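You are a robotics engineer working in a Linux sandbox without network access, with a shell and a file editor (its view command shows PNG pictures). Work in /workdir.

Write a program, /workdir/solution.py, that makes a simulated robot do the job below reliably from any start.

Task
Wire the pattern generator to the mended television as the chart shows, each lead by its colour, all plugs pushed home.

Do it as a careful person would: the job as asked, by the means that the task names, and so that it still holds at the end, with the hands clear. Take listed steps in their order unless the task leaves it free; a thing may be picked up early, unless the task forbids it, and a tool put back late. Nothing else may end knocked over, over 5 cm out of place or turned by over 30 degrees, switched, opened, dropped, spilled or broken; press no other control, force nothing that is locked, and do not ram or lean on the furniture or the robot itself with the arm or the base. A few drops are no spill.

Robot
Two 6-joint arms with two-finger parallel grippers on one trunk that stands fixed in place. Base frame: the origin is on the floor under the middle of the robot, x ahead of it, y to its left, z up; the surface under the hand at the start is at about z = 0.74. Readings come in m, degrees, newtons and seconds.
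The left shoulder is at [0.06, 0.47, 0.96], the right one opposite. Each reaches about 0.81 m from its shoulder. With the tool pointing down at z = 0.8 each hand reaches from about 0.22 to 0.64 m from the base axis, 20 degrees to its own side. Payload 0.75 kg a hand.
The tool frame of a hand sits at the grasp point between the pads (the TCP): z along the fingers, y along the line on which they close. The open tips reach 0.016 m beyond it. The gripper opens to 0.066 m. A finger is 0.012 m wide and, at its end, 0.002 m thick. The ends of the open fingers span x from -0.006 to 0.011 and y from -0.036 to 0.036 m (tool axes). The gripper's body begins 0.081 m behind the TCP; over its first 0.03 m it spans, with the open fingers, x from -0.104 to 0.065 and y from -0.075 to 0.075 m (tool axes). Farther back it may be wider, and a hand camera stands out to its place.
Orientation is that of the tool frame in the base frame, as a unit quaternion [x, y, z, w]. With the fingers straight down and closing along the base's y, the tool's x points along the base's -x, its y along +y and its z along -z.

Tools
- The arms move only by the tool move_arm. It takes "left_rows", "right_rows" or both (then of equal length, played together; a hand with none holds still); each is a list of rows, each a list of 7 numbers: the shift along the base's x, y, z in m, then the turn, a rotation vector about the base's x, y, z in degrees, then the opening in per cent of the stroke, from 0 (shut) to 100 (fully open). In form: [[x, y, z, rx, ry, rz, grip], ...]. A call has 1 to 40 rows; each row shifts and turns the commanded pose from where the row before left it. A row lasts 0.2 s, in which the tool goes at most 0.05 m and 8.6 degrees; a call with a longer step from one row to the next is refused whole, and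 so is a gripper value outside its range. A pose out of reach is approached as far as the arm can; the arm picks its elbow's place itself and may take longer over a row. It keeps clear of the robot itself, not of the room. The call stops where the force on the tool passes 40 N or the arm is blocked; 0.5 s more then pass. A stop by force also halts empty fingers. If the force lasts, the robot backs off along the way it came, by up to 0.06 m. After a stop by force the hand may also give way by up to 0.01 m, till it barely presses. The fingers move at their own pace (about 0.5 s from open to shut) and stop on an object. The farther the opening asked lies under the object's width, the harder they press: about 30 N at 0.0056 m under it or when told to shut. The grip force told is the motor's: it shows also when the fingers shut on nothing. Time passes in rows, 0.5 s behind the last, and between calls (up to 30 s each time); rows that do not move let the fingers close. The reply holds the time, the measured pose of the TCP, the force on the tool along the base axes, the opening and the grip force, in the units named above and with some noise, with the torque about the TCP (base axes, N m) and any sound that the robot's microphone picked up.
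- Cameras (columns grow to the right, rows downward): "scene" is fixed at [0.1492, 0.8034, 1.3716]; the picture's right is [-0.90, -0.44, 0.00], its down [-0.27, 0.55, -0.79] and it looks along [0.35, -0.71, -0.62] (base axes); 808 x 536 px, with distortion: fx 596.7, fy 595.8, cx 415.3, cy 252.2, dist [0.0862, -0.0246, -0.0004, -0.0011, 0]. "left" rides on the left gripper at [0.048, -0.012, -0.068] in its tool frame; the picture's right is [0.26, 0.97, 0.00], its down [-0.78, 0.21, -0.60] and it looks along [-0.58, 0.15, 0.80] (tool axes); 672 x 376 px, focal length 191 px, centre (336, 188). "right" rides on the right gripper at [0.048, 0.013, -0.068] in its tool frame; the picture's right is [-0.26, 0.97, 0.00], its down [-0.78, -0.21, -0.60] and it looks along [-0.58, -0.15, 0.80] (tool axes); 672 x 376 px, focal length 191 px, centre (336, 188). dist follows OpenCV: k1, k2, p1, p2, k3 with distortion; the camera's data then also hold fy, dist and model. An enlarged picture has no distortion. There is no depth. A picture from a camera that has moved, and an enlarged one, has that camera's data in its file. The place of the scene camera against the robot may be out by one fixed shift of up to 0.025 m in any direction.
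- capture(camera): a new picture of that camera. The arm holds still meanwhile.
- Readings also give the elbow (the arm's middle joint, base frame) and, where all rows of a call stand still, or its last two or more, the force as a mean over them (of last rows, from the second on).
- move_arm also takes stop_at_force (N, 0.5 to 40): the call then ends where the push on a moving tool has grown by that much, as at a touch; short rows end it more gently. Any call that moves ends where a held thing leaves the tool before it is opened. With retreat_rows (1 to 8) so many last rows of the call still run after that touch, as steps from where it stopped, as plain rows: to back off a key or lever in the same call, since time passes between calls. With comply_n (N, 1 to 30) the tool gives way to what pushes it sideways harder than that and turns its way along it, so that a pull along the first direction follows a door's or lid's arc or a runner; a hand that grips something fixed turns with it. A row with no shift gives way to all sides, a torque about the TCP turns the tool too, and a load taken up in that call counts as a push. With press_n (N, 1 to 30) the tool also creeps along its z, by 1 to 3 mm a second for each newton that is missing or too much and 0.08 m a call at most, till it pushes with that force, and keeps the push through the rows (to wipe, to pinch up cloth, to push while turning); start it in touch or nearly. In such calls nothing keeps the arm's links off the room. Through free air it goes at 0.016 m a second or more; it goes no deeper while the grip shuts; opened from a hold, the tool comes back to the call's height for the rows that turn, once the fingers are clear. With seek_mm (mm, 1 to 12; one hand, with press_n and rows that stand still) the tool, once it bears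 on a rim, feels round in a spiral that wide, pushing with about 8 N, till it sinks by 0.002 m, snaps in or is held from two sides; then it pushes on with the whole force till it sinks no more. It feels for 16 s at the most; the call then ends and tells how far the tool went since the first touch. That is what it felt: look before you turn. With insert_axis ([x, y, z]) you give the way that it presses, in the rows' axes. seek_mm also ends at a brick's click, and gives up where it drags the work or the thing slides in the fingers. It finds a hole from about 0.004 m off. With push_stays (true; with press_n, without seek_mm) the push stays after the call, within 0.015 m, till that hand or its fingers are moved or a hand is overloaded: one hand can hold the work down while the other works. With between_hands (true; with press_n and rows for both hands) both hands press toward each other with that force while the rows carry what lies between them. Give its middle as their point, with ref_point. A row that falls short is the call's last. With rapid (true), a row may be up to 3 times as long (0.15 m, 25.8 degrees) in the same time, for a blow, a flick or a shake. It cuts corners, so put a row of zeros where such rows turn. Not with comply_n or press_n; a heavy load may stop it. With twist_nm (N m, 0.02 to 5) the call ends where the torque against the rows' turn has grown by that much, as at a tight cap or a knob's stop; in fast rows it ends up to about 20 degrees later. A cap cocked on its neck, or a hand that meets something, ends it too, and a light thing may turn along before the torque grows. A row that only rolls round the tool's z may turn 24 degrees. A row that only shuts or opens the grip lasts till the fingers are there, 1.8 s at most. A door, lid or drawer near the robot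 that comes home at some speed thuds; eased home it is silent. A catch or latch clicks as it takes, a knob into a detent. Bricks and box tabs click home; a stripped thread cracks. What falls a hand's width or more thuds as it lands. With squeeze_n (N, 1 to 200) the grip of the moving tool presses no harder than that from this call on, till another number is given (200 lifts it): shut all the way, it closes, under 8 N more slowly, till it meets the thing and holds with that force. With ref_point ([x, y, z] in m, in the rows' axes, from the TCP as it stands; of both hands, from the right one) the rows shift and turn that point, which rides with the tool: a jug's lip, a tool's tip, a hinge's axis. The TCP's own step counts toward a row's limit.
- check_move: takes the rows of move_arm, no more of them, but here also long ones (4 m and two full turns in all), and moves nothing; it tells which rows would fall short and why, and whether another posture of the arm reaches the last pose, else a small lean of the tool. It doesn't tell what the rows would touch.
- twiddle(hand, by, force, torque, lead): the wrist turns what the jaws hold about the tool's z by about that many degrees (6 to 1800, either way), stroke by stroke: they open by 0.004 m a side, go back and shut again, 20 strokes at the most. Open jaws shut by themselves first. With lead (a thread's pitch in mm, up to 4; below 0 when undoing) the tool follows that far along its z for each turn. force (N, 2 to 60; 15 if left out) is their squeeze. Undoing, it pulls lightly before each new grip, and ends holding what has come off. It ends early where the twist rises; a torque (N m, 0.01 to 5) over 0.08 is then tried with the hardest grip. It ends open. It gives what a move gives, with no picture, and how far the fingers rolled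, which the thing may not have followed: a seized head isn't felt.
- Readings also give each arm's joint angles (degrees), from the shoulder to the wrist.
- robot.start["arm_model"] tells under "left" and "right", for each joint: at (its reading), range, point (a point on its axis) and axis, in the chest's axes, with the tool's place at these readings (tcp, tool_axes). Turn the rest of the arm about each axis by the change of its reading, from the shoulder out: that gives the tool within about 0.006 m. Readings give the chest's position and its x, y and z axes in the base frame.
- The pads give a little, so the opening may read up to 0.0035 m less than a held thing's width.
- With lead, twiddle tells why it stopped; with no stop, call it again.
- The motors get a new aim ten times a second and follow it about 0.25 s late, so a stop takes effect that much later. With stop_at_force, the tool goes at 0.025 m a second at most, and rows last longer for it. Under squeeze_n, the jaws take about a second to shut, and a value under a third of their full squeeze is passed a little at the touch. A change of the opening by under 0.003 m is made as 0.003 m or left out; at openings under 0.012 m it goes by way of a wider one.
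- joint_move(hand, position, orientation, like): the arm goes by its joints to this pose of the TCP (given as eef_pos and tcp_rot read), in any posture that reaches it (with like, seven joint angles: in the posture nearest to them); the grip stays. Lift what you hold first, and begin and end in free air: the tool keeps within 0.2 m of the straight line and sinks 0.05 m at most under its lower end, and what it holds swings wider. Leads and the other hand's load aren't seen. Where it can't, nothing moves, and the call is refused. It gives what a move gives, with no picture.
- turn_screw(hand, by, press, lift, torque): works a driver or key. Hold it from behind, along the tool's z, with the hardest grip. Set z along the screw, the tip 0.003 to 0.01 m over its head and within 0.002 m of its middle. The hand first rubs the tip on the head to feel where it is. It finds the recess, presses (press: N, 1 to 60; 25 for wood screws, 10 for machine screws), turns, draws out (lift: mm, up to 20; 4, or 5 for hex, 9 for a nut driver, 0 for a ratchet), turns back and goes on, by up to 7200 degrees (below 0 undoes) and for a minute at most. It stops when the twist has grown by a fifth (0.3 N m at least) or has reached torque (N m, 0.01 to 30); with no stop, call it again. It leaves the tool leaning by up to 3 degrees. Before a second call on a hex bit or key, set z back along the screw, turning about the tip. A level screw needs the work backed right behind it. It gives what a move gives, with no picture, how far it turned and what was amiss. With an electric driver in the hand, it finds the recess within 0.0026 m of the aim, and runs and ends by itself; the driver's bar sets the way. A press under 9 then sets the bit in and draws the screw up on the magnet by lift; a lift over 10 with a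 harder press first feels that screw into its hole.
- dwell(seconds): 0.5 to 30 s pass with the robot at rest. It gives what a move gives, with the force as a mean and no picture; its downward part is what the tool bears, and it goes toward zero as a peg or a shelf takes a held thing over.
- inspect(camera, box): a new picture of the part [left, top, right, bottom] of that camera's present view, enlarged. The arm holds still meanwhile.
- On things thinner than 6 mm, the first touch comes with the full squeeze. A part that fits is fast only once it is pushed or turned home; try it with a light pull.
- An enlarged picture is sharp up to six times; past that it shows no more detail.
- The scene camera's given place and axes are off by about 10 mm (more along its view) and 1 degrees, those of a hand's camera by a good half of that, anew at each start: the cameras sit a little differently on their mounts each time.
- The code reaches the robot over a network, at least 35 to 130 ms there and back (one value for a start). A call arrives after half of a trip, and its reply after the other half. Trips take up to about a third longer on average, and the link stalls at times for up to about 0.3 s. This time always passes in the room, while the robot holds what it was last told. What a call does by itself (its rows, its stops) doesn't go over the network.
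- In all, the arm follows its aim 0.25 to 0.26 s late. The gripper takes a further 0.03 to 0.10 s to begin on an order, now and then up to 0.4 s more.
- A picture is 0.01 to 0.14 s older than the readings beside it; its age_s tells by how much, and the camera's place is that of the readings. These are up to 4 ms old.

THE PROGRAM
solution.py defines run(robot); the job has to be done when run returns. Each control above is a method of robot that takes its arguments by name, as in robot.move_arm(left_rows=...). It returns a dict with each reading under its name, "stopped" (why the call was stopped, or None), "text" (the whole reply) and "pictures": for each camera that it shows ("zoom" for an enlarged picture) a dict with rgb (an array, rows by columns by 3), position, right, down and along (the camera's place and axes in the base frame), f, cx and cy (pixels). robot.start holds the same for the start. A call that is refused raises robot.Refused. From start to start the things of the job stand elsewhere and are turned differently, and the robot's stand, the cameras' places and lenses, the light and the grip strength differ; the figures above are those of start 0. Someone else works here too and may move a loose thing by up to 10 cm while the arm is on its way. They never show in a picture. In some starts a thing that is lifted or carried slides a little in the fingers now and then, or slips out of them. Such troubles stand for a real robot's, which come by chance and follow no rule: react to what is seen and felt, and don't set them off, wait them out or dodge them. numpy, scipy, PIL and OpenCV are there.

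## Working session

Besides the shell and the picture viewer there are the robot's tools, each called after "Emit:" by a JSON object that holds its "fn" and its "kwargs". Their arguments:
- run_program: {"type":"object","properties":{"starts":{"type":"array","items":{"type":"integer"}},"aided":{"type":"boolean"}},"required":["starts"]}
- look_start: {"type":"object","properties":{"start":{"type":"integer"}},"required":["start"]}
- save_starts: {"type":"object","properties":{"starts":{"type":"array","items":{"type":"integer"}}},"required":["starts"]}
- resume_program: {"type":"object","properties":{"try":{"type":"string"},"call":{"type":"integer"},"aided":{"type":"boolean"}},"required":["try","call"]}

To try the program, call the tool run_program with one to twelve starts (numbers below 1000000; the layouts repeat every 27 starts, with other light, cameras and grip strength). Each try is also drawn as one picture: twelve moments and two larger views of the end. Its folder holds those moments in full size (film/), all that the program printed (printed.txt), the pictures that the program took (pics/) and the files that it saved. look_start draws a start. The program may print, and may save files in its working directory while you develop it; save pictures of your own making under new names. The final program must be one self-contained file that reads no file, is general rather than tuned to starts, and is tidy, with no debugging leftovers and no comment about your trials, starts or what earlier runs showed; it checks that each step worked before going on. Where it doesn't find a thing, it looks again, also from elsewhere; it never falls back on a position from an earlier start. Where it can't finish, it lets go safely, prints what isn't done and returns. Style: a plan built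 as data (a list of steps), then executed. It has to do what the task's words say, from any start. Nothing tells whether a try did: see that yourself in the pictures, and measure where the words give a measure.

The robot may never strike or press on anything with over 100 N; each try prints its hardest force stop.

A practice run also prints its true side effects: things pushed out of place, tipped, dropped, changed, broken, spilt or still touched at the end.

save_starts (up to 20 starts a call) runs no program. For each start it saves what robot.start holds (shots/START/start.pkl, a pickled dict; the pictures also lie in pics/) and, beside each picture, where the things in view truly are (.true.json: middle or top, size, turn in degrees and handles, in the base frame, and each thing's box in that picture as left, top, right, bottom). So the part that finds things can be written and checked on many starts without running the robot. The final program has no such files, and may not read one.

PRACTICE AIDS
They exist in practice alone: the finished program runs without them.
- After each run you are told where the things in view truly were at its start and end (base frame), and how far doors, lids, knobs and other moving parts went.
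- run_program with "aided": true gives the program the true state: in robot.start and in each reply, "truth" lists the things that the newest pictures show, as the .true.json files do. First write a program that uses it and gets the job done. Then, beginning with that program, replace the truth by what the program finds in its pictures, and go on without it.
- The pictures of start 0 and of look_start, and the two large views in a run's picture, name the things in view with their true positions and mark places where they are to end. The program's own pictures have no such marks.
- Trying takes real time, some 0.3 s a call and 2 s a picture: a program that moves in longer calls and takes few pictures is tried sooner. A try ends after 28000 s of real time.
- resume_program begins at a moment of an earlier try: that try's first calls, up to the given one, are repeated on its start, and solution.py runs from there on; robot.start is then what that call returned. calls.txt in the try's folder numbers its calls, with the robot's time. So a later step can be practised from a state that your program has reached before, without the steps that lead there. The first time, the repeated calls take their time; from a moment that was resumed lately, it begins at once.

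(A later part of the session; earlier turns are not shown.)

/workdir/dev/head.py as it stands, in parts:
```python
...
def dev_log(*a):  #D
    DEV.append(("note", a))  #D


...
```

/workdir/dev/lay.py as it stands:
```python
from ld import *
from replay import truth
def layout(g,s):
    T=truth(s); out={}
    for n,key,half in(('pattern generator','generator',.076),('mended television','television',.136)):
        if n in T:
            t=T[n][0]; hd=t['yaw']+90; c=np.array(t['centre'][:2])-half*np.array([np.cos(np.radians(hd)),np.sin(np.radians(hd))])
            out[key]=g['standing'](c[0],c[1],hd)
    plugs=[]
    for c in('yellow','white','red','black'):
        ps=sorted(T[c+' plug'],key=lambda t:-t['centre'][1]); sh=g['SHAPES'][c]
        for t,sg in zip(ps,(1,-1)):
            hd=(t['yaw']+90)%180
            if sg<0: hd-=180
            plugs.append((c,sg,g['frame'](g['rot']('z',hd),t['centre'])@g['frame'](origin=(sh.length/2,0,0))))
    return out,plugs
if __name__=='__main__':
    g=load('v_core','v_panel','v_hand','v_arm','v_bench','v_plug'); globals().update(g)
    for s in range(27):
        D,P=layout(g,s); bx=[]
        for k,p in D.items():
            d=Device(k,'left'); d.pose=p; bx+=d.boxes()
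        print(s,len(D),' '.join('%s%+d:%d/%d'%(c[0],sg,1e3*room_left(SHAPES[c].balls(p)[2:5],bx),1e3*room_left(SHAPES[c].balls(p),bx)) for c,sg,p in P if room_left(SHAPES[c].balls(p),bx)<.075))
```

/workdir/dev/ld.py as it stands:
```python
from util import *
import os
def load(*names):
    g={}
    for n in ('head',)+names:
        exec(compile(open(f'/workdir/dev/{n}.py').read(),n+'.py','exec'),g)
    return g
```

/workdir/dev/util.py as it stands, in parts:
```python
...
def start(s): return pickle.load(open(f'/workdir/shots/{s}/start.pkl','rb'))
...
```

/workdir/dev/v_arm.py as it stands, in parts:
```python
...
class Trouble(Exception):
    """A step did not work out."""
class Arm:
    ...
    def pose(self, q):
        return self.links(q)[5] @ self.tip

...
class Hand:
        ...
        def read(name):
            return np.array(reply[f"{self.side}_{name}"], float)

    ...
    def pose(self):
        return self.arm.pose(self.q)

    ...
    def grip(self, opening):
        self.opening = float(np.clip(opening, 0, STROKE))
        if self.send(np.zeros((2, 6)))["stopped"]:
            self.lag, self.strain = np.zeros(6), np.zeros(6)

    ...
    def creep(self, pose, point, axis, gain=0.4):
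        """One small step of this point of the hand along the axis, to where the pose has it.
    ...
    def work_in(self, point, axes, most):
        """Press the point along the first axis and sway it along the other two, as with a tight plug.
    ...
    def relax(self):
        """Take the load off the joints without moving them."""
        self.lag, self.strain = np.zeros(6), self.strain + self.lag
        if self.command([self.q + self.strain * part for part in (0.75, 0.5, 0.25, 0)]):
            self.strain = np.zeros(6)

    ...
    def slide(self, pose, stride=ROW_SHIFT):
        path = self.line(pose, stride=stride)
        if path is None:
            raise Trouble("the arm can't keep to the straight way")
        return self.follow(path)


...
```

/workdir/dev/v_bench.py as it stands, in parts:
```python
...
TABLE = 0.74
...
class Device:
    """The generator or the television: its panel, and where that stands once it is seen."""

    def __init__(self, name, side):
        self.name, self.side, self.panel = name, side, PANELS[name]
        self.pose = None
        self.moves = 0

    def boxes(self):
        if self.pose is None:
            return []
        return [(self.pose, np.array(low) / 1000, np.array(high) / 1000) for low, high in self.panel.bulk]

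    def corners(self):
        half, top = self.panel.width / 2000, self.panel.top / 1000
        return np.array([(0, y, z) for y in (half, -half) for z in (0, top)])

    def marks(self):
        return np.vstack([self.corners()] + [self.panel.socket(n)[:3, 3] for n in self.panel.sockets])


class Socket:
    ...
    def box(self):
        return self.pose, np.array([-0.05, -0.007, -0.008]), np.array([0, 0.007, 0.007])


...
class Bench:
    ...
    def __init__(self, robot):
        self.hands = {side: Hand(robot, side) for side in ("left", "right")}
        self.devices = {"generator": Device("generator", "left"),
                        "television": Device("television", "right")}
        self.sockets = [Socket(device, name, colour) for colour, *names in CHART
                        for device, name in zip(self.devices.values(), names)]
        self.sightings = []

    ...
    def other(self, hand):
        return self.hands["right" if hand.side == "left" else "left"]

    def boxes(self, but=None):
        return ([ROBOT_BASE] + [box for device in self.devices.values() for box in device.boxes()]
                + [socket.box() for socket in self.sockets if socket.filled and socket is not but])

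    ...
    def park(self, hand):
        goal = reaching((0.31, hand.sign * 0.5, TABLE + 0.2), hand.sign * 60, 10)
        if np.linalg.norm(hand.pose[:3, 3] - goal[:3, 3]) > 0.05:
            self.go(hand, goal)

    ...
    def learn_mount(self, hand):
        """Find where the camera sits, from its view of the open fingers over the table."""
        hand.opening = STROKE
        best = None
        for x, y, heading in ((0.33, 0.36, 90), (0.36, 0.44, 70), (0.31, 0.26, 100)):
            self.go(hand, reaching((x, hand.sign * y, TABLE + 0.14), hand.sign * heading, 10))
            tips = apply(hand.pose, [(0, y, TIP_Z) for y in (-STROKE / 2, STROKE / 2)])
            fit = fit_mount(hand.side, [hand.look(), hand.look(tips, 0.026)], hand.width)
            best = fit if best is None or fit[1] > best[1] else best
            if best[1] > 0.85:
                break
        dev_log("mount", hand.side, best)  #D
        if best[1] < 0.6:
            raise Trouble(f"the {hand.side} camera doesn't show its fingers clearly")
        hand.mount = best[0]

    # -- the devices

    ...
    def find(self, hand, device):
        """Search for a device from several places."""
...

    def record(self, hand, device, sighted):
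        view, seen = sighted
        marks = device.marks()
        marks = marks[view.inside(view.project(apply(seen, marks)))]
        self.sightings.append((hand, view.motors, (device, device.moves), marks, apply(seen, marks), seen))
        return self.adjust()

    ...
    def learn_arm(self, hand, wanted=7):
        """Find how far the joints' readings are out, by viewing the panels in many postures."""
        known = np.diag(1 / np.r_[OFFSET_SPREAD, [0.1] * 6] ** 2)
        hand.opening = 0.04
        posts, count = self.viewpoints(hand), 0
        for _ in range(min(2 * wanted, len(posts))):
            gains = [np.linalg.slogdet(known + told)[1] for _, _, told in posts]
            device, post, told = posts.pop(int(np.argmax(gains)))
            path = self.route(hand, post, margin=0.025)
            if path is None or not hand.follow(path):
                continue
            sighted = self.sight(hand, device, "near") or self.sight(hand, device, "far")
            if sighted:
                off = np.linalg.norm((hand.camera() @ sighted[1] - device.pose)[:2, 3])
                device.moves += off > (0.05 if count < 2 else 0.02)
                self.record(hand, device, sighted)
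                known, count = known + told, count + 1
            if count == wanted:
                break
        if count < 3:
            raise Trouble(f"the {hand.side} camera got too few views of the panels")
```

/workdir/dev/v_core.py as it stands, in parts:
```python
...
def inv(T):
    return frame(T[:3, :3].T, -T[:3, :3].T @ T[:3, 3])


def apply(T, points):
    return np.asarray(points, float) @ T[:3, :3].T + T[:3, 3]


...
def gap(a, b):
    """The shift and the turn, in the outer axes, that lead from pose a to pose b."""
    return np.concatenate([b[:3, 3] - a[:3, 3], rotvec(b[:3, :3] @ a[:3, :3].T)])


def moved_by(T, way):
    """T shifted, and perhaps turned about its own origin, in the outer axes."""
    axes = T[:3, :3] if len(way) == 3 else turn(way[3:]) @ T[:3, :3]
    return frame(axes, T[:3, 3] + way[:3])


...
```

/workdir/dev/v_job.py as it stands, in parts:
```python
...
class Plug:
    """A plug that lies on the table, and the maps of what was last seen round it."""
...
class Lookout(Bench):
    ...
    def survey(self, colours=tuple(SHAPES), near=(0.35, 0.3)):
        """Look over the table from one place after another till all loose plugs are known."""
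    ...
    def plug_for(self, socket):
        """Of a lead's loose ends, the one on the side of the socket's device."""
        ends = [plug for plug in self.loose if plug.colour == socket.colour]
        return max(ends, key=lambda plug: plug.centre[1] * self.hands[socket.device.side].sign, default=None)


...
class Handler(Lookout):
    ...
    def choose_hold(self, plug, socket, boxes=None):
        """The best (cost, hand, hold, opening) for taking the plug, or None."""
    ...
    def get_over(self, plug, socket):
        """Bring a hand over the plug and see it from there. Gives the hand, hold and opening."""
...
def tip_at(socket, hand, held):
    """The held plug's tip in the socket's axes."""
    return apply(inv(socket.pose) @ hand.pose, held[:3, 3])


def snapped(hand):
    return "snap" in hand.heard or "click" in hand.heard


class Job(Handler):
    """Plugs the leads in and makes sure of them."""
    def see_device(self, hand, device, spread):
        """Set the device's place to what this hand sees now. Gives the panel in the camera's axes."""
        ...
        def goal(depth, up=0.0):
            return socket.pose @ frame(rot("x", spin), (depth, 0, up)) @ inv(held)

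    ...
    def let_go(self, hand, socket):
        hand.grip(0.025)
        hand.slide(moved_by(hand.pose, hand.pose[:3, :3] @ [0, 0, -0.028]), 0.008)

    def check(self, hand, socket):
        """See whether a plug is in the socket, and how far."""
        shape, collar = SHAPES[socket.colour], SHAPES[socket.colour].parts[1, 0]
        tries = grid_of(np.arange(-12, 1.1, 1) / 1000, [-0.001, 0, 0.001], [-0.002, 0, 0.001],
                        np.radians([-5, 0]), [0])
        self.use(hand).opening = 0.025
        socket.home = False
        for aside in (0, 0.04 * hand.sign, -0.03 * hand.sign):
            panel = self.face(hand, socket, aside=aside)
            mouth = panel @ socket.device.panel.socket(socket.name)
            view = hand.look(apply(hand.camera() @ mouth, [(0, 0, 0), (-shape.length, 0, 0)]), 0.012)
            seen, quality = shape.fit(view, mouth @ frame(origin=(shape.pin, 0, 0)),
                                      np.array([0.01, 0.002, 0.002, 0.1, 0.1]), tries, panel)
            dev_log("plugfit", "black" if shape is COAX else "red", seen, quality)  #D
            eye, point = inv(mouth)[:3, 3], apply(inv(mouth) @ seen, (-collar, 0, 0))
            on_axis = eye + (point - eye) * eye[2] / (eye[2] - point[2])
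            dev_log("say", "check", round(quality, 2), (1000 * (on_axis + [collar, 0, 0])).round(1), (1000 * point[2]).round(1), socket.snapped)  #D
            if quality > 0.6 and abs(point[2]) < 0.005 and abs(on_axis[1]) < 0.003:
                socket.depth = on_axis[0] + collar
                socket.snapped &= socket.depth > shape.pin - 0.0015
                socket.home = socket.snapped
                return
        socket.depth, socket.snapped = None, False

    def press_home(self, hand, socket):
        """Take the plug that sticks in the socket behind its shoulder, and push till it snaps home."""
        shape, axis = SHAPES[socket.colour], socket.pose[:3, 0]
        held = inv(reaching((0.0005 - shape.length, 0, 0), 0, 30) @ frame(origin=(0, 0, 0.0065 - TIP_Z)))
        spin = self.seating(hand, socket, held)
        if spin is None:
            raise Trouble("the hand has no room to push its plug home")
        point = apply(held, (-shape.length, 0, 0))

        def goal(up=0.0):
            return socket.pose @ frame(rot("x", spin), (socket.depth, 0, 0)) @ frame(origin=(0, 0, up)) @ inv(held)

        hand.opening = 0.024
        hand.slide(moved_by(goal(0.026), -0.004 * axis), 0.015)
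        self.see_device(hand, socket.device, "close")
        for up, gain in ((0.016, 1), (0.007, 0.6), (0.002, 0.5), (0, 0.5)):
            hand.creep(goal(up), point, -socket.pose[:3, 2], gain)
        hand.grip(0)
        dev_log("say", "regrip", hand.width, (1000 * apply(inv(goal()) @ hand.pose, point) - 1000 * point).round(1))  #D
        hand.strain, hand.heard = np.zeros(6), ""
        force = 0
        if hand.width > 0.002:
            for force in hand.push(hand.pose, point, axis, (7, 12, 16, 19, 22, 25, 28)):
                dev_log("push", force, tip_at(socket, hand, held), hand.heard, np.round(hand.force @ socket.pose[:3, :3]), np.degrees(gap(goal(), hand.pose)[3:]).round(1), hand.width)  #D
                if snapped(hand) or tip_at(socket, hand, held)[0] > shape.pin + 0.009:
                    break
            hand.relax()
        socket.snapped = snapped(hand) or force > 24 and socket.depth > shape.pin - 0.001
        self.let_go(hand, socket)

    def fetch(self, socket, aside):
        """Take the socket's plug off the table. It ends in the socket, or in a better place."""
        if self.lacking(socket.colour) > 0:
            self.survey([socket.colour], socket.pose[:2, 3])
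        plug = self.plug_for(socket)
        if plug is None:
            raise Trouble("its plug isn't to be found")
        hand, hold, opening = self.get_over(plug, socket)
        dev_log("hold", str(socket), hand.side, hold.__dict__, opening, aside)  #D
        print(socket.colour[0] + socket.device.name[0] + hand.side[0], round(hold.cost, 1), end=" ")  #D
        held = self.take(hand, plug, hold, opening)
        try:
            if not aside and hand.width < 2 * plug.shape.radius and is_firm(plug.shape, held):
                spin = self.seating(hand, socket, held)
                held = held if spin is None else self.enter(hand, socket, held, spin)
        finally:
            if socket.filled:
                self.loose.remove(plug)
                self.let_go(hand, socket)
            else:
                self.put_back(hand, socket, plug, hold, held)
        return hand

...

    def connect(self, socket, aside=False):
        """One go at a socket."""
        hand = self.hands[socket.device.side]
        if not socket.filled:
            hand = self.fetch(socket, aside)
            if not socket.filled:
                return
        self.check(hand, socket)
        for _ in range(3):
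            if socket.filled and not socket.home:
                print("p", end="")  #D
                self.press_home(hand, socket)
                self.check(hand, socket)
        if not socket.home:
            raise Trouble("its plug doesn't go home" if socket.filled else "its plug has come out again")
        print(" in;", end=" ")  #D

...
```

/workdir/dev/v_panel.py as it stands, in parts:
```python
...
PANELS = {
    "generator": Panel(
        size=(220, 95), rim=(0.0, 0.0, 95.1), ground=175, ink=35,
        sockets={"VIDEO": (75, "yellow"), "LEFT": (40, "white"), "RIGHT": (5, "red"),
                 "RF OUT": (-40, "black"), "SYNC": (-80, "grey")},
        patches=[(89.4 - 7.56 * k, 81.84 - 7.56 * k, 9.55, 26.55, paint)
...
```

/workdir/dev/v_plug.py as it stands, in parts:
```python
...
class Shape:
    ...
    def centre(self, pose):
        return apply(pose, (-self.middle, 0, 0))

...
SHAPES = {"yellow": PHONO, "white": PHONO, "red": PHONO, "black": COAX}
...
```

```bash
cd /workdir/dev; cp v_job.py v_job_old16.py; python - <<'E'
s=open('v_job.py').read()

# check
s=s.replace("socket.snapped &= socket.depth > shape.pin - 0.0015","socket.snapped &= socket.depth > shape.pin - 0.0026")

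# press_home
old=s[s.index("        hand.opening = 0.024\n        hand.slide(moved_by(goal(0.026)"):s.index("    def fetch(")]
new='''        hand.opening, hand.heard = 0.024, ""
        hand.slide(moved_by(goal(0.026), -0.004 * axis), 0.015)
        self.see_device(hand, socket.device, "close")
        for up, gain in ((0.016, 1), (0.007, 0.6), (0.002, 0.5), (0, 0.5)):
            hand.creep(goal(up), point, -socket.pose[:3, 2], gain)
        force, lacking = 0, shape.pin - socket.depth
        try:
            hand.grip(0)
            dev_log("say", "regrip", hand.width, (1000 * apply(inv(goal()) @ hand.pose, point) - 1000 * point).round(1))  #D
            if hand.width > 0.002 and not snapped(hand):
                for force, made in hand.work_in(point, socket.pose[:3, :3], socket.device.bears):
                    dev_log("push", force, tip_at(socket, hand, held), hand.heard, np.round(hand.force @ socket.pose[:3, :3]), np.degrees(gap(goal(), hand.pose)[3:]).round(1), hand.width)  #D
                    if snapped(hand) or made > max(lacking, 0) + 0.0035:
                        break
                print(force, end="")  #D
                hand.relax()
        finally:
            self.let_go(hand, socket)
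        socket.snapped = snapped(hand) or force >= 19 and lacking < 0.0012

'''
s=s.replace(old,new)

old=s[s.index("    def fetch("):s.index("        hand, hold, opening = self.get_over(plug, socket)\n        dev_log(\"hold\"")]
new='''    def fetch(self, socket, aside=False):
        """Take the socket's plug off the table. It ends in the socket, or in a better place."""
        if self.lacking(socket.colour) > 0:
            self.survey([socket.colour], socket.pose[:2, 3])
        plug = self.plug_for(socket)
        if plug is None:
            hand = self.hands[socket.device.side]
            self.check(hand, socket)
            if socket.filled:
                return hand
            raise Trouble("its plug isn't to be found")
'''
s=s.replace(old,new)

old=s[s.index("    def connect("):]
new='''    def put_aside(self, socket):
        """Lay the socket's plug where no other plug will be in the way of taking it."""
        self.fetch(socket, aside=True)

    def connect(self, socket):
        """Bring the socket's plug into it and home."""
        hand = self.hands[socket.device.side]
        for _ in range(3):
            if not socket.filled:
                hand = self.fetch(socket)
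        if not socket.filled:
            raise Trouble("its plug hasn't gone into the socket")
        self.check(hand, socket)
        for _ in range(3):
            if socket.filled and not socket.home:
                print("p", end="")  #D
                self.press_home(hand, socket)
                self.check(hand, socket)
        if not socket.home:
            raise Trouble("its plug doesn't go home" if socket.filled else "its plug has come out again")
        print(" in;", end=" ")  #D

    def verify(self, socket):
        """See that a plug which was pushed home is still there."""
        self.check(self.hands[socket.device.side], socket)
        if not socket.home:
            raise Trouble("its plug has come loose")

    def order(self, sockets):
        """The sockets in the order of work, each with whether its plug is only to be put aside.

        Plugs that lie close to the sockets go first, before other plugs and leads hang over them.
        """
        mouths = np.array([socket.pose[:2, 3] for socket in self.sockets])
        plugs = {socket: Plug(socket.colour, self.plug_for(socket).pose)
                 for socket in sockets if not socket.filled and self.plug_for(socket)}
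        done, efforts, turns = [], {}, []

        def nearness(socket):
            if socket not in plugs:
                return 0.0 if socket.filled else 1.0
            own = np.linalg.norm(socket.pose[:2, 3] - plugs[socket].centre[:2])
            return np.linalg.norm(mouths - plugs[socket].centre[:2], axis=1).min() + 0.1 * own

        def effort(socket, taken):
            close = frozenset(other for other in taken if other is not socket
                              and np.linalg.norm(plugs[socket].centre[:2] - other.pose[:2, 3]) < 0.17)
            if (socket, close) not in efforts:
                choice = self.choose_hold(plugs[socket], socket, self.boxes() + [other.box() for other in close])
                efforts[socket, close] = choice[0] if choice else np.inf
            return efforts[socket, close]

        def hinders(socket):
            return any(effort(other, done + [socket]) > effort(other, done) + 2 for other in plugs)

        waiting = sorted(sockets, key=lambda socket: (socket.setbacks, nearness(socket)))
        while waiting:
            socket = next((socket for socket in waiting if not hinders(socket)), None)
            if socket is None:
                socket = min(plugs, key=nearness)
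                turns.append((socket, True))
            else:
                turns.append((socket, False))
                waiting.remove(socket)
                done.append(socket)
            plugs.pop(socket, None)
        return turns

    def withdraw(self, hand):
        """Open the hand and take it well away from the work."""
        hand.opening = max(hand.opening, 0.03)
        try:
            self.park(hand)
        except Trouble:
            hand.slide(moved_by(hand.pose, (-0.03, 0, max(0.02, TABLE + 0.16 - hand.pose[2, 3]))), 0.015)
            self.park(hand)
'''
s=s.replace(old,new)
open('v_job.py','w').write(s)

s=open('v_bench.py').read()
s=s.replace('''    """The generator or the television: its panel, and where that stands once it is seen."""

    def __init__(self, name, side):
        self.name, self.side, self.panel = name, side, PANELS[name]
''','''    """The generator or the television, the push (N) that it bears, and its place once it is seen."""

    def __init__(self, name, side, bears):
        self.name, self.side, self.bears, self.panel = name, side, bears, PANELS[name]
''')
s=s.replace('''Device("generator", "left")''','''Device("generator", "left", 21)''').replace('''Device("television", "right")''','''Device("television", "right", 27)''')
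s=s.replace('''        hand.mount = best[0]
''','''        hand.mount = best[0]
        self.park(hand)
''')
s=s.replace('''    def record(self''','''    def locate(self, device):
        hand = self.hands[device.side]
        self.record(hand, device, self.find(hand, device))
        self.park(hand)

    def record(self''')
s=s.replace('''            raise Trouble(f"the {hand.side} camera got too few views of the panels")
''','''            raise Trouble(f"the {hand.side} camera got too few views of the panels")
        self.park(hand)
''')
open('v_bench.py','w').write(s)
s=open('head.py').read()
open('head.py','w').write("from collections import namedtuple\n\n"+s)
E
cat > v_run.py <<'E'
# ---------------------------------------------------------------- the plan

Step = namedtuple("Step", "aim action subject")
MOST_SETBACKS = 5


def preparation(job):
    hands, devices = job.hands.values(), job.devices.values()
    return ([Step(f"calibrate the {hand.side} camera", job.learn_mount, hand) for hand in hands]
            + [Step(f"find the {device.name}", job.locate, device) for device in devices]
            + [Step(f"calibrate the {hand.side} arm", job.learn_arm, hand) for hand in hands]
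            + [Step("look for the plugs", job.survey, tuple(SHAPES))])


def wiring(job):
    """The steps that are still to do, as things stand."""
    sockets = [socket for socket in job.sockets if socket.setbacks < MOST_SETBACKS]
    steps = [Step(f"make room for {socket}", job.put_aside, socket) if aside
             else Step(f"connect {socket}", job.connect, socket)
             for socket, aside in job.order([socket for socket in sockets if not socket.home])]
    sockets.sort(key=lambda socket: socket.device.name)
    return steps + [Step(f"confirm {socket}", job.verify, socket) for socket in sockets]


def leaving(job):
    return [Step(f"withdraw the {hand.side} hand", job.withdraw, hand) for hand in job.hands.values()]


def execute(robot, steps, tries=1):
    """Do the steps in their order. Gives the first that doesn't work out, or None."""
    for step in steps:
        for _ in range(tries):
            try:
                step.action(step.subject)
                break
            except (Trouble, robot.Refused) as trouble:
                dev_log("trouble", str(trouble))  #D
                print(f"Could not {step.aim}: {trouble}.")
        else:
            return step
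    return None


def run(robot):
    job = Job(robot)
    if execute(robot, preparation(job), tries=3) is None:
        print("found", len(job.loose))  #D
        while failed := execute(robot, wiring(job)):
            failed.subject.setbacks += 1
    for step in leaving(job):
        execute(robot, [step], tries=2)
    undone = [str(socket) for socket in job.sockets if not socket.home]
    print("Not done: " + "; ".join(undone) + "." if undone else "All eight plugs are home, as the chart shows.")
E
cat > mk.sh <<'E'
#!/bin/bash
cd /workdir/dev
P="head.py v_core.py v_panel.py v_hand.py v_arm.py v_bench.py v_plug.py v_job.py v_run.py"
(for f in $P "$@" rec.py; do cat $f; echo; echo; done) > ../solution.py
python -c "import ast;ast.parse(open('../solution.py').read())"
E
./mk.sh; python --version; ls ../runs/016_start0; cat t_plan.py
```

```text
Python 3.13.15
calls.txt
film
film.png
log.pkl
pics
printed.txt
solution.py
from lay import *
import time,sys
g=load('v_core','v_panel','v_hand','v_arm','v_bench','v_plug','v_job'); globals().update(g)
class R:
    def __init__(s,st): s.start=start(st)
for s in range(27):
    D,P=layout(g,s)
    if len(D)<2: continue
    t=time.time(); b=Job(R(s))
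    for k,p in D.items(): b.devices[k].pose=p
    b.loose=[Plug(c,p) for c,sg,p in P]; out=[]
    for k in range(8):
        so,aside=b.next_socket(); p=b.plug_for(so)
        if p is None: break
        c=b.choose_hold(p,so)
        out.append('%s%s%s:%s'%(so.colour[0],so.device.name[0],'*'*aside,'none' if c is None else '%s%.1f'%(c[1].side[0],c[0])))
        so.depth=.014; so.home=True; b.loose.remove(p)
    print(s,' '.join(out),round(time.time()-t,1))
```

```bash
cd /workdir/dev; cat > t_plan.py <<'E'
from lay import *
import time,sys
g=load('v_core','v_panel','v_hand','v_arm','v_bench','v_plug','v_job'); globals().update(g)
class R:
    def __init__(s,st): s.start=start(st)
for s in range(27):
    D,P=layout(g,s)
    if len(D)<2: continue
    t=time.time(); b=Job(R(s))
    for k,p in D.items(): b.devices[k].pose=p
    b.loose=[Plug(c,p) for c,sg,p in P]; out=[]
    O=b.order(b.sockets); t=time.time()-t
    for so,aside in O:
        p=b.plug_for(so)
        if p is None: out.append('?'); continue
        c=b.choose_hold(p,so)
        out.append('%s%s%s:%s'%(so.colour[0],so.device.name[0],'*'*aside,'none' if c is None else '%s%.0f'%(c[1].side[0],c[0])))
        if aside: p.pose=moved_by(p.pose,(-.08,0,0)); continue
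        so.depth=.014; so.home=True; b.loose.remove(p)
    print(s,' '.join(out),round(t,1))
E
timeout 550 python t_plan.py
```

```text
0 yt:r0 rg:l10 rt:r2 bt:r0 wg:l0 bg:l0 wt:r1 yg:l1 0.5
1 rg:l11 bt:r0 yt:r0 rt:r0 bg:l0 yg:l0 wg:l1 wt:r1 0.3
2 yg:r3 rg:l3 rt:r3 bg:r1 yt:r10 wt:r12 bt:r0 wg:l12 1.0
3 bt:r3 rg:l11 yt:r0 yg:l0 rt:r2 wg:l1 bg:l0 wt:r1 0.4
4 bg:l11 rg:l2 wt:r0 yg:l0 rt:r1 yt:r1 bt:r0 wg:l12 0.7
5 yg:l1 rt:r1 bg:l0 rg:l0 yt:r0 bt:r0 wt:r12 wg:l12 0.4
6 yt:r3 rg:l10 rt:r2 bg:r1 yg:l0 wt:r1 wg:l1 bt:r0 0.4
7 yg:l11 rt:r0 rg:l0 wg:l1 bt:r0 yt:r10 wt:r1 bg:l0 0.2
9 rt:r1 yt:r0 rg:l2 yg:l0 bt:r0 wt:r1 bg:l0 wg:l1 0.3
10 bg:l13 rg:l12 yt:r0 yg:l1 wg:l1 rt:r0 wt:r1 bt:r0 0.6
11 rg:l0 yt:r1 yg:l1 bt:r1 rt:r10 wg:l12 wt:r1 bg:l1 0.6
13 wg:l11 yt:r1 rg:l0 rt:r0 yg:l0 bg:l0 bt:r0 wt:r1 0.2
14 rt:r0 rg:l1 yt:r0 bg:l0 wg:l0 yg:l0 bt:r0 wt:r2 0.3
15 bg:l13 yg:l2 rt:r0 rg:l0 wg:l1 wt:r0 yt:r10 bt:r0 0.6
16 rt:r0 yt:r1 yg:l0 bg:l0 bt:r0 rg:l0 wg:l1 wt:r12 0.4
17 rg:l1 yg:l11 bg:l0 rt:r1 bt:r0 wg:l1 yt:r0 wt:r12 1.2
19 bg:r2 yt:r0 rt:r10 rg:l0 wg:l0 yg:l0 wt:r2 bt:r0 0.4
20 rt:r2 yg:l0 yt:r0 bg:l0 wg:l0 bt:r0 rg:l1 wt:r1 0.3
22 yg:l1 rg:l1 rt:r10 bt:r0 yt:r1 wt:r12 bg:l0 wg:l12 0.6
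23 rg:l10 rt:r10 bt:r0 yt:r0 bg:l0 wg:l2 wt:r1 yg:l1 0.5
24 rt:r0 bt:r0 yt:r0 rg:l0 bg:l0 yg:l0 wg:l12 wt:r12 0.3
25 rt:r11 bg:r1 wt:r0 yg:l0 yt:r0 wg:l0 rg:l0 bt:r0 0.3
26 bt:r0 yg:l0 rg:l0 rt:r4 yt:r0 wt:r2 wg:l2 bg:l0 0.5
```

Emit:
{"fn": "run_program", "kwargs": {"starts": [29,31,34,35,37,38,42,48]}}

```text
start 29: the program ran to its end; ended at 1208 s after 790 calls; force stops 1, the hardest at 40 N; side effects: none; picture: runs/031_start29/film.png
truly, at the start (base frame, m): yellow lead middle [0.453, -0.271, 0.742]; yellow plug middle [0.439, 0.014, 0.746], turned -5.0 degrees; yellow plug middle [0.474, -0.557, 0.746], turned -174.0 degrees; white lead middle [0.24, -0.062, 0.742]; white plug middle [0.25, 0.229, 0.746], turned -2.0 degrees; white plug middle [0.232, -0.353, 0.746], turned -4.0 degrees; red lead middle [0.442, -0.136, 0.743]; red plug middle [0.484, 0.149, 0.746], turned 170.0 degrees; red plug middle [0.396, -0.421, 0.746], turned 173.0 degrees; black lead middle [0.364, -0.307, 0.742]; black plug middle [0.329, -0.021, 0.747], turned 6.0 degrees; black plug middle [0.402, -0.594, 0.747], turned 7.0 degrees; mended television middle [0.615, -0.318, 0.862], turned -98.0 degrees; pattern generator middle [0.6, -0.023, 0.788], turned -100.0 degrees
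truly, at the end (base frame, m): yellow lead middle [0.376, -0.212, 0.755]; yellow plug middle [0.317, 0.012, 0.746], turned 33.0 degrees; yellow plug middle [0.473, -0.257, 0.795], turned -100.0 degrees; white lead middle [0.373, -0.092, 0.764]; white plug middle [0.517, 0.032, 0.795], turned -96.0 degrees; white plug middle [0.466, -0.291, 0.795], turned 86.0 degrees; red lead middle [0.425, -0.108, 0.775]; red plug middle [0.512, -0.002, 0.795], turned 76.0 degrees; red plug middle [0.463, -0.326, 0.795], turned -101.0 degrees; black lead middle [0.416, -0.158, 0.763]; black plug middle [0.5, -0.046, 0.795], turned 91.0 degrees; black plug middle [0.475, -0.212, 0.795], turned 85.0 degrees; mended television middle [0.615, -0.318, 0.862], turned -98.0 degrees; blue fuse pack middle [0.322, -0.84, 0.751], turned -84.0 degrees; green battery pack middle [0.452, -0.84, 0.749], turned -95.0 degrees
truly, parts that move: brown flat box lid flap turns from 90 (shut) to 0 (open) degrees: 0 at the start, 0 to 0 on the way, 0 at the end
found 8
ygl 14.5 laid; ygr 0.0 laid; Could not connect the yellow lead in VIDEO of the generator: no clear way for the right hand.
rgl 1.6 laid; rgl 0.0 p13 in; rtr 1.9 laid; rtr 0.0 p13 in; bgr 0.0  in; ytr 10.0 laid; ytr 0.6 p13 in; wtr 11.3 laid; wtr 0.6 p17 in; btr 1.2 p13 in; wgl 11.3 laid; wgl 0.0 p13 in; ygl 10.0 laid; ygl 10.0 Could not connect the yellow lead in VIDEO of the generator: the fingers don't get down beside its plug.
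ygl 14.0 Could not connect the yellow lead in VIDEO of the generator: the fingers don't get down beside its plug.
ygl 10.0 Could not connect the yellow lead in VIDEO of the generator: the fingers don't get down beside its plug.
ygl 14.0 Could not connect the yellow lead in VIDEO of the generator: the fingers don't get down beside its plug.
Not done: the yellow lead in VIDEO of the generator.
cpu 74

start 31: the program ran to its end; ended at 1417 s after 865 calls; force stops 0; side effects: none; picture: runs/031_start31/film.png
truly, at the start (base frame, m): yellow lead middle [0.405, -0.077, 0.744]; yellow plug middle [0.344, 0.206, 0.746], turned 10.0 degrees; yellow plug middle [0.46, -0.362, 0.746], turned -168.0 degrees; white lead middle [0.281, 0.077, 0.742]; white plug middle [0.232, 0.363, 0.746], turned 9.0 degrees; white plug middle [0.332, -0.21, 0.746], turned 7.0 degrees; red lead middle [0.403, -0.023, 0.744]; red plug middle [0.431, 0.264, 0.746], turned -8.0 degrees; red plug middle [0.349, -0.306, 0.746], turned 163.0 degrees; black lead middle [0.398, -0.115, 0.743]; black plug middle [0.456, 0.163, 0.747], turned -172.0 degrees; black plug middle [0.327, -0.386, 0.747], turned -6.0 degrees; pattern generator middle [0.574, 0.141, 0.788], turned -92.0 degrees
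truly, at the end (base frame, m): yellow lead middle [0.355, 0.057, 0.761]; yellow plug middle [0.488, 0.22, 0.795], turned -91.0 degrees; yellow plug middle [0.462, -0.121, 0.795], turned -87.0 degrees; white lead middle [0.354, 0.02, 0.762]; white plug middle [0.487, 0.185, 0.794], turned -88.0 degrees; white plug middle [0.463, -0.155, 0.795], turned -115.0 degrees; red lead middle [0.363, 0.01, 0.764]; red plug middle [0.484, 0.15, 0.795], turned -91.0 degrees; red plug middle [0.465, -0.19, 0.795], turned -86.0 degrees; black lead middle [0.36, -0.043, 0.761]; black plug middle [0.48, 0.105, 0.794], turned -84.0 degrees; black plug middle [0.456, -0.076, 0.795], turned -85.0 degrees; green battery pack middle [0.452, -0.69, 0.749], turned -95.0 degrees; brown flat box left lid wing middle [0.286, -0.882, 0.741], turned to 0.0 degrees (shut 90.0, open 0.0)
truly, parts that move: brown flat box lid flap turns from 90 (shut) to 0 (open) degrees: 0 at the start, 0 to 0 on the way, 0 at the end; brown flat box left lid wing turns from 90 (shut) to 0 (open) degrees: 0 at the start, 0 to 0 on the way, 0 at the end
found 8
bgl 10.8 laid; bgl 0.0 laid; bgl 0.0 p13 in; rgl 0.0 laid; rgl 0.0 laid; rgl 0.0 p15 in; wtr 0.0 p13 in; ygl 0.0 p17 in; rtr 14.0 laid; rtr 0.0 laid; rtr 0.0 p13 in; ytr 1.6 laid; ytr 0.0 p13 in; btr 0.0 p13 in; wgl 11.3 laid; wgl 0.6 p21 in; All eight plugs are home, as the chart shows.
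cpu 63

start 34: the program ran to its end; ended at 1111 s after 713 calls; force stops 0; side effects: none; picture: runs/031_start34/film.png
truly, at the start (base frame, m): yellow lead middle [0.464, -0.165, 0.742]; yellow plug middle [0.447, 0.126, 0.746], turned 2.0 degrees; yellow plug middle [0.484, -0.455, 0.746], turned 0.0 degrees; white lead middle [0.304, -0.024, 0.743]; white plug middle [0.352, 0.263, 0.746], turned 175.0 degrees; white plug middle [0.259, -0.313, 0.746], turned -9.0 degrees; red lead middle [0.388, -0.026, 0.742]; red plug middle [0.394, 0.264, 0.746], turned -179.0 degrees; red plug middle [0.384, -0.317, 0.746], turned -180.0 degrees; black lead middle [0.303, -0.013, 0.742]; black plug middle [0.299, 0.272, 0.747], turned -3.0 degrees; black plug middle [0.308, -0.298, 0.747], turned -1.0 degrees; pattern generator middle [0.584, 0.084, 0.788], turned -86.0 degrees; mended television middle [0.624, -0.232, 0.862], turned -99.0 degrees; wiring chart middle [0.735, 0.104, 0.88], turned -90.0 degrees
truly, at the end (base frame, m): yellow lead middle [0.364, -0.015, 0.761]; yellow plug middle [0.499, 0.163, 0.795], turned -85.0 degrees; yellow plug middle [0.48, -0.17, 0.795], turned -100.0 degrees; white lead middle [0.354, -0.031, 0.763]; white plug middle [0.498, 0.128, 0.795], turned 89.0 degrees; white plug middle [0.475, -0.204, 0.795], turned 83.0 degrees; red lead middle [0.359, -0.057, 0.761]; red plug middle [0.498, 0.093, 0.795], turned -88.0 degrees; red plug middle [0.47, -0.239, 0.795], turned -142.0 degrees; black lead middle [0.355, -0.024, 0.764]; black plug middle [0.496, 0.049, 0.794], turned -86.0 degrees; black plug middle [0.485, -0.125, 0.795], turned 87.0 degrees; blue fuse pack middle [0.322, -0.74, 0.751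], turned -84.0 degrees; green battery pack middle [0.452, -0.74, 0.749], turned -95.0 degrees; brown flat box lid flap middle [0.402, -0.834, 0.741], turned to 0.0 degrees (shut 90.0, open 0.0); mended television middle [0.624, -0.232, 0.862], turned -99.0 degrees
truly, parts that move: brown flat box lid flap turns from 90 (shut) to 0 (open) degrees: 0 at the start, 0 to 0 on the way, 0 at the end
found 8
ygl 10.4 laid; ygl 0.6 p13 in; rtr 0.0 p13 in; rgl 0.0 p15 in; wgl 0.6 p13 in; btr 0.0 p13 in; ytr 11.1 laid; ytr 0.0 p13 in; wtr 1.0 laid; wtr 0.6 p13 in; bgl 0.0 p13 in; All eight plugs are home, as the chart shows.
cpu 56

start 35: the program ran to its end; ended at 1162 s after 740 calls; force stops 0; side effects: none; picture: runs/031_start35/film.png
truly, at the start (base frame, m): yellow lead middle [0.459, -0.133, 0.743]; yellow plug middle [0.444, 0.149, 0.746], turned -12.0 degrees; white lead middle [0.375, -0.077, 0.742]; white plug middle [0.321, 0.209, 0.746], turned 10.0 degrees; white plug middle [0.431, -0.362, 0.746], turned 9.0 degrees; red lead middle [0.466, -0.064, 0.743]; red plug middle [0.472, 0.222, 0.746], turned -1.0 degrees; red plug middle [0.463, -0.35, 0.746], turned -174.0 degrees; black lead middle [0.388, 0.091, 0.743]; black plug middle [0.423, 0.374, 0.747], turned 176.0 degrees; black plug middle [0.362, -0.188, 0.747], turned 7.0 degrees; pattern generator middle [0.613, 0.123, 0.788], turned -106.0 degrees; mended television middle [0.681, -0.179, 0.862], turned -100.0 degrees
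truly, at the end (base frame, m): yellow lead middle [0.378, 0.001, 0.744]; yellow plug middle [0.348, 0.233, 0.746], turned -46.0 degrees; yellow plug middle [0.529, -0.193, 0.746], turned -21.0 degrees; white lead middle [0.445, 0.024, 0.775]; white plug middle [0.538, 0.187, 0.795], turned 72.0 degrees; white plug middle [0.534, -0.148, 0.795], turned 81.0 degrees; red lead middle [0.419, 0.02, 0.763]; red plug middle [0.527, 0.154, 0.795], turned -106.0 degrees; red plug middle [0.528, -0.183, 0.795], turned 81.0 degrees; black lead middle [0.392, 0.041, 0.76]; black plug middle [0.513, 0.111, 0.794], turned -102.0 degrees; black plug middle [0.545, -0.069, 0.794], turned 85.0 degrees; blue fuse pack middle [0.372, -0.69, 0.751], turned -84.0 degrees
truly, parts that move: brown flat box lid flap turns from 90 (shut) to 0 (open) degrees: 0 at the start, 0 to 0 on the way, 0 at the end
found 8
rgl 1.9 p13 in; ygl 14.0 laid; ygl 1.4 laid; Could not connect the yellow lead in VIDEO of the generator: the arm can't keep to the straight way.
rtr 0.6 p15 in; btr 0.0 p13 in; wtr 0.0 p13 in; bgl 0.0 p13 in; wgl 1.1 p13 in; Could not connect the yellow lead in VIDEO of the television: its plug is no longer where it was seen.
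ygl 0.6 laid; Could not connect the yellow lead in VIDEO of the generator: the arm can't keep to the straight way.
Could not connect the yellow lead in VIDEO of the television: no way to take its plug.
Could not connect the yellow lead in VIDEO of the television: no way to take its plug.
ygl 0.6 laid; Could not connect the yellow lead in VIDEO of the generator: the arm can't keep to the straight way.
Could not connect the yellow lead in VIDEO of the television: no way to take its plug.
ygl 0.6 laid; Could not connect the yellow lead in VIDEO of the generator: the arm can't keep to the straight way.
Could not connect the yellow lead in VIDEO of the television: no way to take its plug.
ygl 0.6 laid; Could not connect the yellow lead in VIDEO of the generator: the arm can't keep to the straight way.
Could not confirm the red lead in RIGHT of the generator: its plug has come loose.
rgl 0.0 p13 in; Not done: the yellow lead in VIDEO of the generator; the yellow lead in VIDEO of the television.
cpu 64

start 37: the program ran to its end; ended at 1212 s after 724 calls; force stops 0; side effects: none; picture: runs/031_start37/film.png
truly, at the start (base frame, m): yellow lead middle [0.409, -0.052, 0.743]; yellow plug middle [0.439, 0.232, 0.746], turned -9.0 degrees; yellow plug middle [0.39, -0.333, 0.746], turned -162.0 degrees; white lead middle [0.319, -0.005, 0.742]; white plug middle [0.382, 0.279, 0.746], turned -13.0 degrees; white plug middle [0.258, -0.29, 0.746], turned -15.0 degrees; red lead middle [0.412, -0.178, 0.743]; red plug middle [0.445, 0.111, 0.746], turned 179.0 degrees; red plug middle [0.377, -0.465, 0.746], turned -6.0 degrees; black lead middle [0.441, -0.271, 0.747]; black plug middle [0.455, 0.013, 0.747], turned -169.0 degrees; black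 plug middle [0.423, -0.557, 0.746], turned 7.0 degrees; pattern generator middle [0.558, 0.02, 0.788], turned -89.0 degrees; mended television middle [0.617, -0.244, 0.862], turned -92.0 degrees
truly, at the end (base frame, m): yellow lead middle [0.377, -0.057, 0.761]; yellow plug middle [0.466, 0.094, 0.795], turned -88.0 degrees; yellow plug middle [0.468, -0.199, 0.795], turned -98.0 degrees; white lead middle [0.332, -0.08, 0.761]; white plug middle [0.467, 0.058, 0.795], turned 90.0 degrees; white plug middle [0.468, -0.233, 0.795], turned -94.0 degrees; red lead middle [0.35, -0.139, 0.76]; red plug middle [0.468, 0.023, 0.795], turned -88.0 degrees; red plug middle [0.466, -0.268, 0.795], turned -93.0 degrees; black lead middle [0.399, -0.134, 0.765]; black plug middle [0.465, -0.021, 0.795], turned 89.0 degrees; black plug middle [0.467, -0.154, 0.794], turned 92.0 degrees; blue fuse pack middle [0.322, -0.79, 0.751], turned -84.0 degrees; green battery pack middle [0.452, -0.79, 0.749], turned -95.0 degrees; mended television middle [0.618, -0.244, 0.862], turned -92.0 degrees
truly, parts that move: brown flat box lid flap turns from 90 (shut) to 0 (open) degrees: 0 at the start, 0 to 0 on the way, 0 at the end
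found 8
bgl 12.7 laid; bgr 0.0 p13 in; rgl 10.4 laid; rgl 0.6 p13 in; ytr 14.0 laid; ytr 0.0 p13 in; ygl 0.6 p13 in; wgl 0.6 p17 in; rtr 0.0 p13 in; wtr 1.2 p13 in; btr 10.5 laid; btr 0.3 p13 in; All eight plugs are home, as the chart shows.
cpu 60

start 38: the program ran to its end; ended at 1474 s after 869 calls; force stops 0; side effects: none; picture: runs/031_start38/film.png
truly, at the start (base frame, m): yellow lead middle [0.369, 0.014, 0.742]; yellow plug middle [0.418, 0.299, 0.746], turned 176.0 degrees; yellow plug middle [0.331, -0.272, 0.746], turned -10.0 degrees; white lead middle [0.289, -0.184, 0.743]; white plug middle [0.235, 0.1, 0.746], turned 179.0 degrees; white plug middle [0.348, -0.467, 0.746], turned 11.0 degrees; red lead middle [0.391, -0.156, 0.743]; red plug middle [0.397, 0.128, 0.746], turned 178.0 degrees; red plug middle [0.396, -0.441, 0.746], turned -5.0 degrees; black lead middle [0.263, 0.034, 0.742]; black plug middle [0.266, 0.322, 0.747], turned -2.0 degrees; black plug middle [0.262, -0.254, 0.747], turned 0.0 degrees; mended television middle [0.558, -0.222, 0.862], turned -101.0 degrees; pattern generator middle [0.559, 0.104, 0.788], turned -87.0 degrees; wiring chart middle [0.692, 0.144, 0.88], turned -91.0 degrees
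truly, at the end (base frame, m): yellow lead middle [0.327, 0.036, 0.761]; yellow plug middle [0.422, -0.15, 0.795], turned -104.0 degrees; white lead middle [0.324, -0.019, 0.763]; white plug middle [0.484, 0.149, 0.795], turned -90.0 degrees; red lead middle [0.321, -0.035, 0.76]; black lead middle [0.316, 0.008, 0.762]; black plug middle [0.482, 0.069, 0.794], turned -87.0 degrees; black plug middle [0.428, -0.105, 0.794], turned 83.0 degrees; blue fuse pack middle [0.272, -0.74, 0.751], turned -84.0 degrees; green battery pack middle [0.402, -0.74, 0.749], turned -95.0 degrees; mended television middle [0.56, -0.221, 0.862], turned -102.0 degrees; brown flat box lid flap middle [0.352, -0.834, 0.741], turned to 0.0 degrees (shut 90.0, open 0.0)
truly, parts that move: brown flat box lid flap turns from 90 (shut) to 0 (open) degrees: 0 at the start, 0 to 0 on the way, 0 at the end
found 8
rgl 0.0 p13 in; ytr 14.0 laid; ytr 0.0 p13 in; ygl 0.6 p13p13 in; Could not connect the white lead in LEFT of the generator: its plug is no longer where it was seen.
btr 1.3 laid; btr 0.0 p21p in; rtr 2.0 pCould not connect the red lead in RIGHT of the television: the hand has no room to push its plug home.
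bgl 0.6 p17p13 in; wtr 0.6 p15 in; pCould not connect the red lead in RIGHT of the television: the hand has no room to push its plug home.
wgl 11.3 laid; wgl 14.0 laid; wgl 14.0 laid; Could not connect the white lead in LEFT of the generator: its plug hasn't gone into the socket.
pCould not connect the red lead in RIGHT of the television: the hand has no room to push its plug home.
wgl 0.6 laid; wgl 0.6 p13 in; pCould not connect the red lead in RIGHT of the television: the hand has no room to push its plug home.
pCould not connect the red lead in RIGHT of the television: the hand has no room to push its plug home.
Not done: the red lead in RIGHT of the television.
cpu 63

start 42: the program ran to its end; ended at 1302 s after 757 calls; force stops 0; side effects: none; picture: runs/031_start42/film.png
truly, at the start (base frame, m): yellow lead middle [0.476, -0.176, 0.742]; yellow plug middle [0.424, 0.109, 0.746], turned 10.0 degrees; white lead middle [0.334, -0.015, 0.742]; white plug middle [0.363, 0.274, 0.746], turned -6.0 degrees; white plug middle [0.307, -0.305, 0.746], turned -8.0 degrees; red lead middle [0.413, -0.025, 0.742]; red plug middle [0.43, 0.266, 0.746], turned 179.0 degrees; red plug middle [0.398, -0.315, 0.746], turned 178.0 degrees; black lead middle [0.462, -0.203, 0.748]; black plug middle [0.501, 0.085, 0.747], turned 177.0 degrees; black plug middle [0.443, -0.492, 0.746], turned -6.0 degrees; pattern generator middle [0.601, 0.089, 0.788], turned -89.0 degrees; mended television middle [0.644, -0.196, 0.862], turned -86.0 degrees
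truly, at the end (base frame, m): yellow lead middle [0.385, -0.017, 0.76]; yellow plug middle [0.51, 0.162, 0.795], turned 90.0 degrees; yellow plug middle [0.491, -0.166, 0.795], turned -88.0 degrees; white lead middle [0.374, -0.038, 0.762]; white plug middle [0.509, 0.127, 0.795], turned 90.0 degrees; white plug middle [0.492, -0.201, 0.795], turned 95.0 degrees; red lead middle [0.379, -0.064, 0.761]; red plug middle [0.511, 0.092, 0.795], turned -88.0 degrees; red plug middle [0.495, -0.236, 0.795], turned -87.0 degrees; black lead middle [0.385, -0.1, 0.765]; black plug middle [0.509, 0.047, 0.794], turned -84.0 degrees; black plug middle [0.485, -0.122, 0.794], turned -88.0 degrees; blue fuse pack middle [0.372, -0.74, 0.751], turned -84.0 degrees; green battery pack middle [0.502, -0.74, 0.749], turned -95.0 degrees; brown flat box lid flap middle [0.452, -0.834, 0.741], turned to 0.0 degrees (shut 90.0, open 0.0)
truly, parts that move: brown flat box lid flap turns from 90 (shut) to 0 (open) degrees: 0 at the start, 0 to 0 on the way, 0 at the end
found 8
bgl 12.7 laid; bgl 0.0 p13 in; ygl 1.9 laid; ygl 0.6 p13 in; rtr 14.0 laid; rtr 0.0 p27p15 in; rgl 0.3 p13 in; wgl 0.6 p13 in; wtr 0.0 p15 in; ytr 11.1 laid; ytr 0.0 p13 in; btr 0.0 p13 in; All eight plugs are home, as the chart shows.
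cpu 53

start 48: the program ran to its end; ended at 1174 s after 693 calls; force stops 0; side effects: none; picture: runs/031_start48/film.png
truly, at the start (base frame, m): yellow lead middle [0.451, -0.033, 0.743]; yellow plug middle [0.523, 0.25, 0.746], turned 169.0 degrees; yellow plug middle [0.39, -0.318, 0.746], turned -14.0 degrees; white lead middle [0.329, -0.069, 0.742]; white plug middle [0.336, 0.222, 0.746], turned -2.0 degrees; white plug middle [0.324, -0.36, 0.746], turned -4.0 degrees; red lead middle [0.468, -0.051, 0.742]; red plug middle [0.477, 0.233, 0.746], turned -12.0 degrees; red plug middle [0.461, -0.338, 0.746], turned -179.0 degrees; black lead middle [0.37, -0.187, 0.742]; black plug middle [0.362, 0.102, 0.747], turned 1.0 degrees; black plug middle [0.381, -0.476, 0.747], turned 1.0 degrees; pattern generator middle [0.613, 0.053, 0.788], turned -94.0 degrees
truly, at the end (base frame, m): yellow lead middle [0.404, -0.024, 0.76]; yellow plug middle [0.528, 0.135, 0.795], turned 47.0 degrees; yellow plug middle [0.528, -0.203, 0.795], turned -104.0 degrees; white lead middle [0.395, -0.058, 0.764]; white plug middle [0.527, 0.1, 0.795], turned 85.0 degrees; red lead middle [0.399, -0.071, 0.761]; red plug middle [0.514, -0.271, 0.795], turned 170.0 degrees; black lead middle [0.408, -0.116, 0.767]; black plug middle [0.535, -0.159, 0.795], turned -100.0 degrees; mended television middle [0.667, -0.275, 0.862], turned -103.0 degrees
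truly, parts that move: brown flat box lid flap turns from 90 (shut) to 0 (open) degrees: 0 at the start, 0 to 0 on the way, 0 at the end
found 8
rtr 1.6 laid; rtr 0.0 p13 in; ygl 10.0 laid; ygl 0.0 p13 in; rgl 1.6 laid; rgl 0.0 p17 in; ytr 0.3 p15 in; bgl 0.0 p13 in; wtr 0.6 p13 in; wgl 0.6 p13 in; btr 0.0 p13 in; All eight plugs are home, as the chart shows.
cpu 48
```

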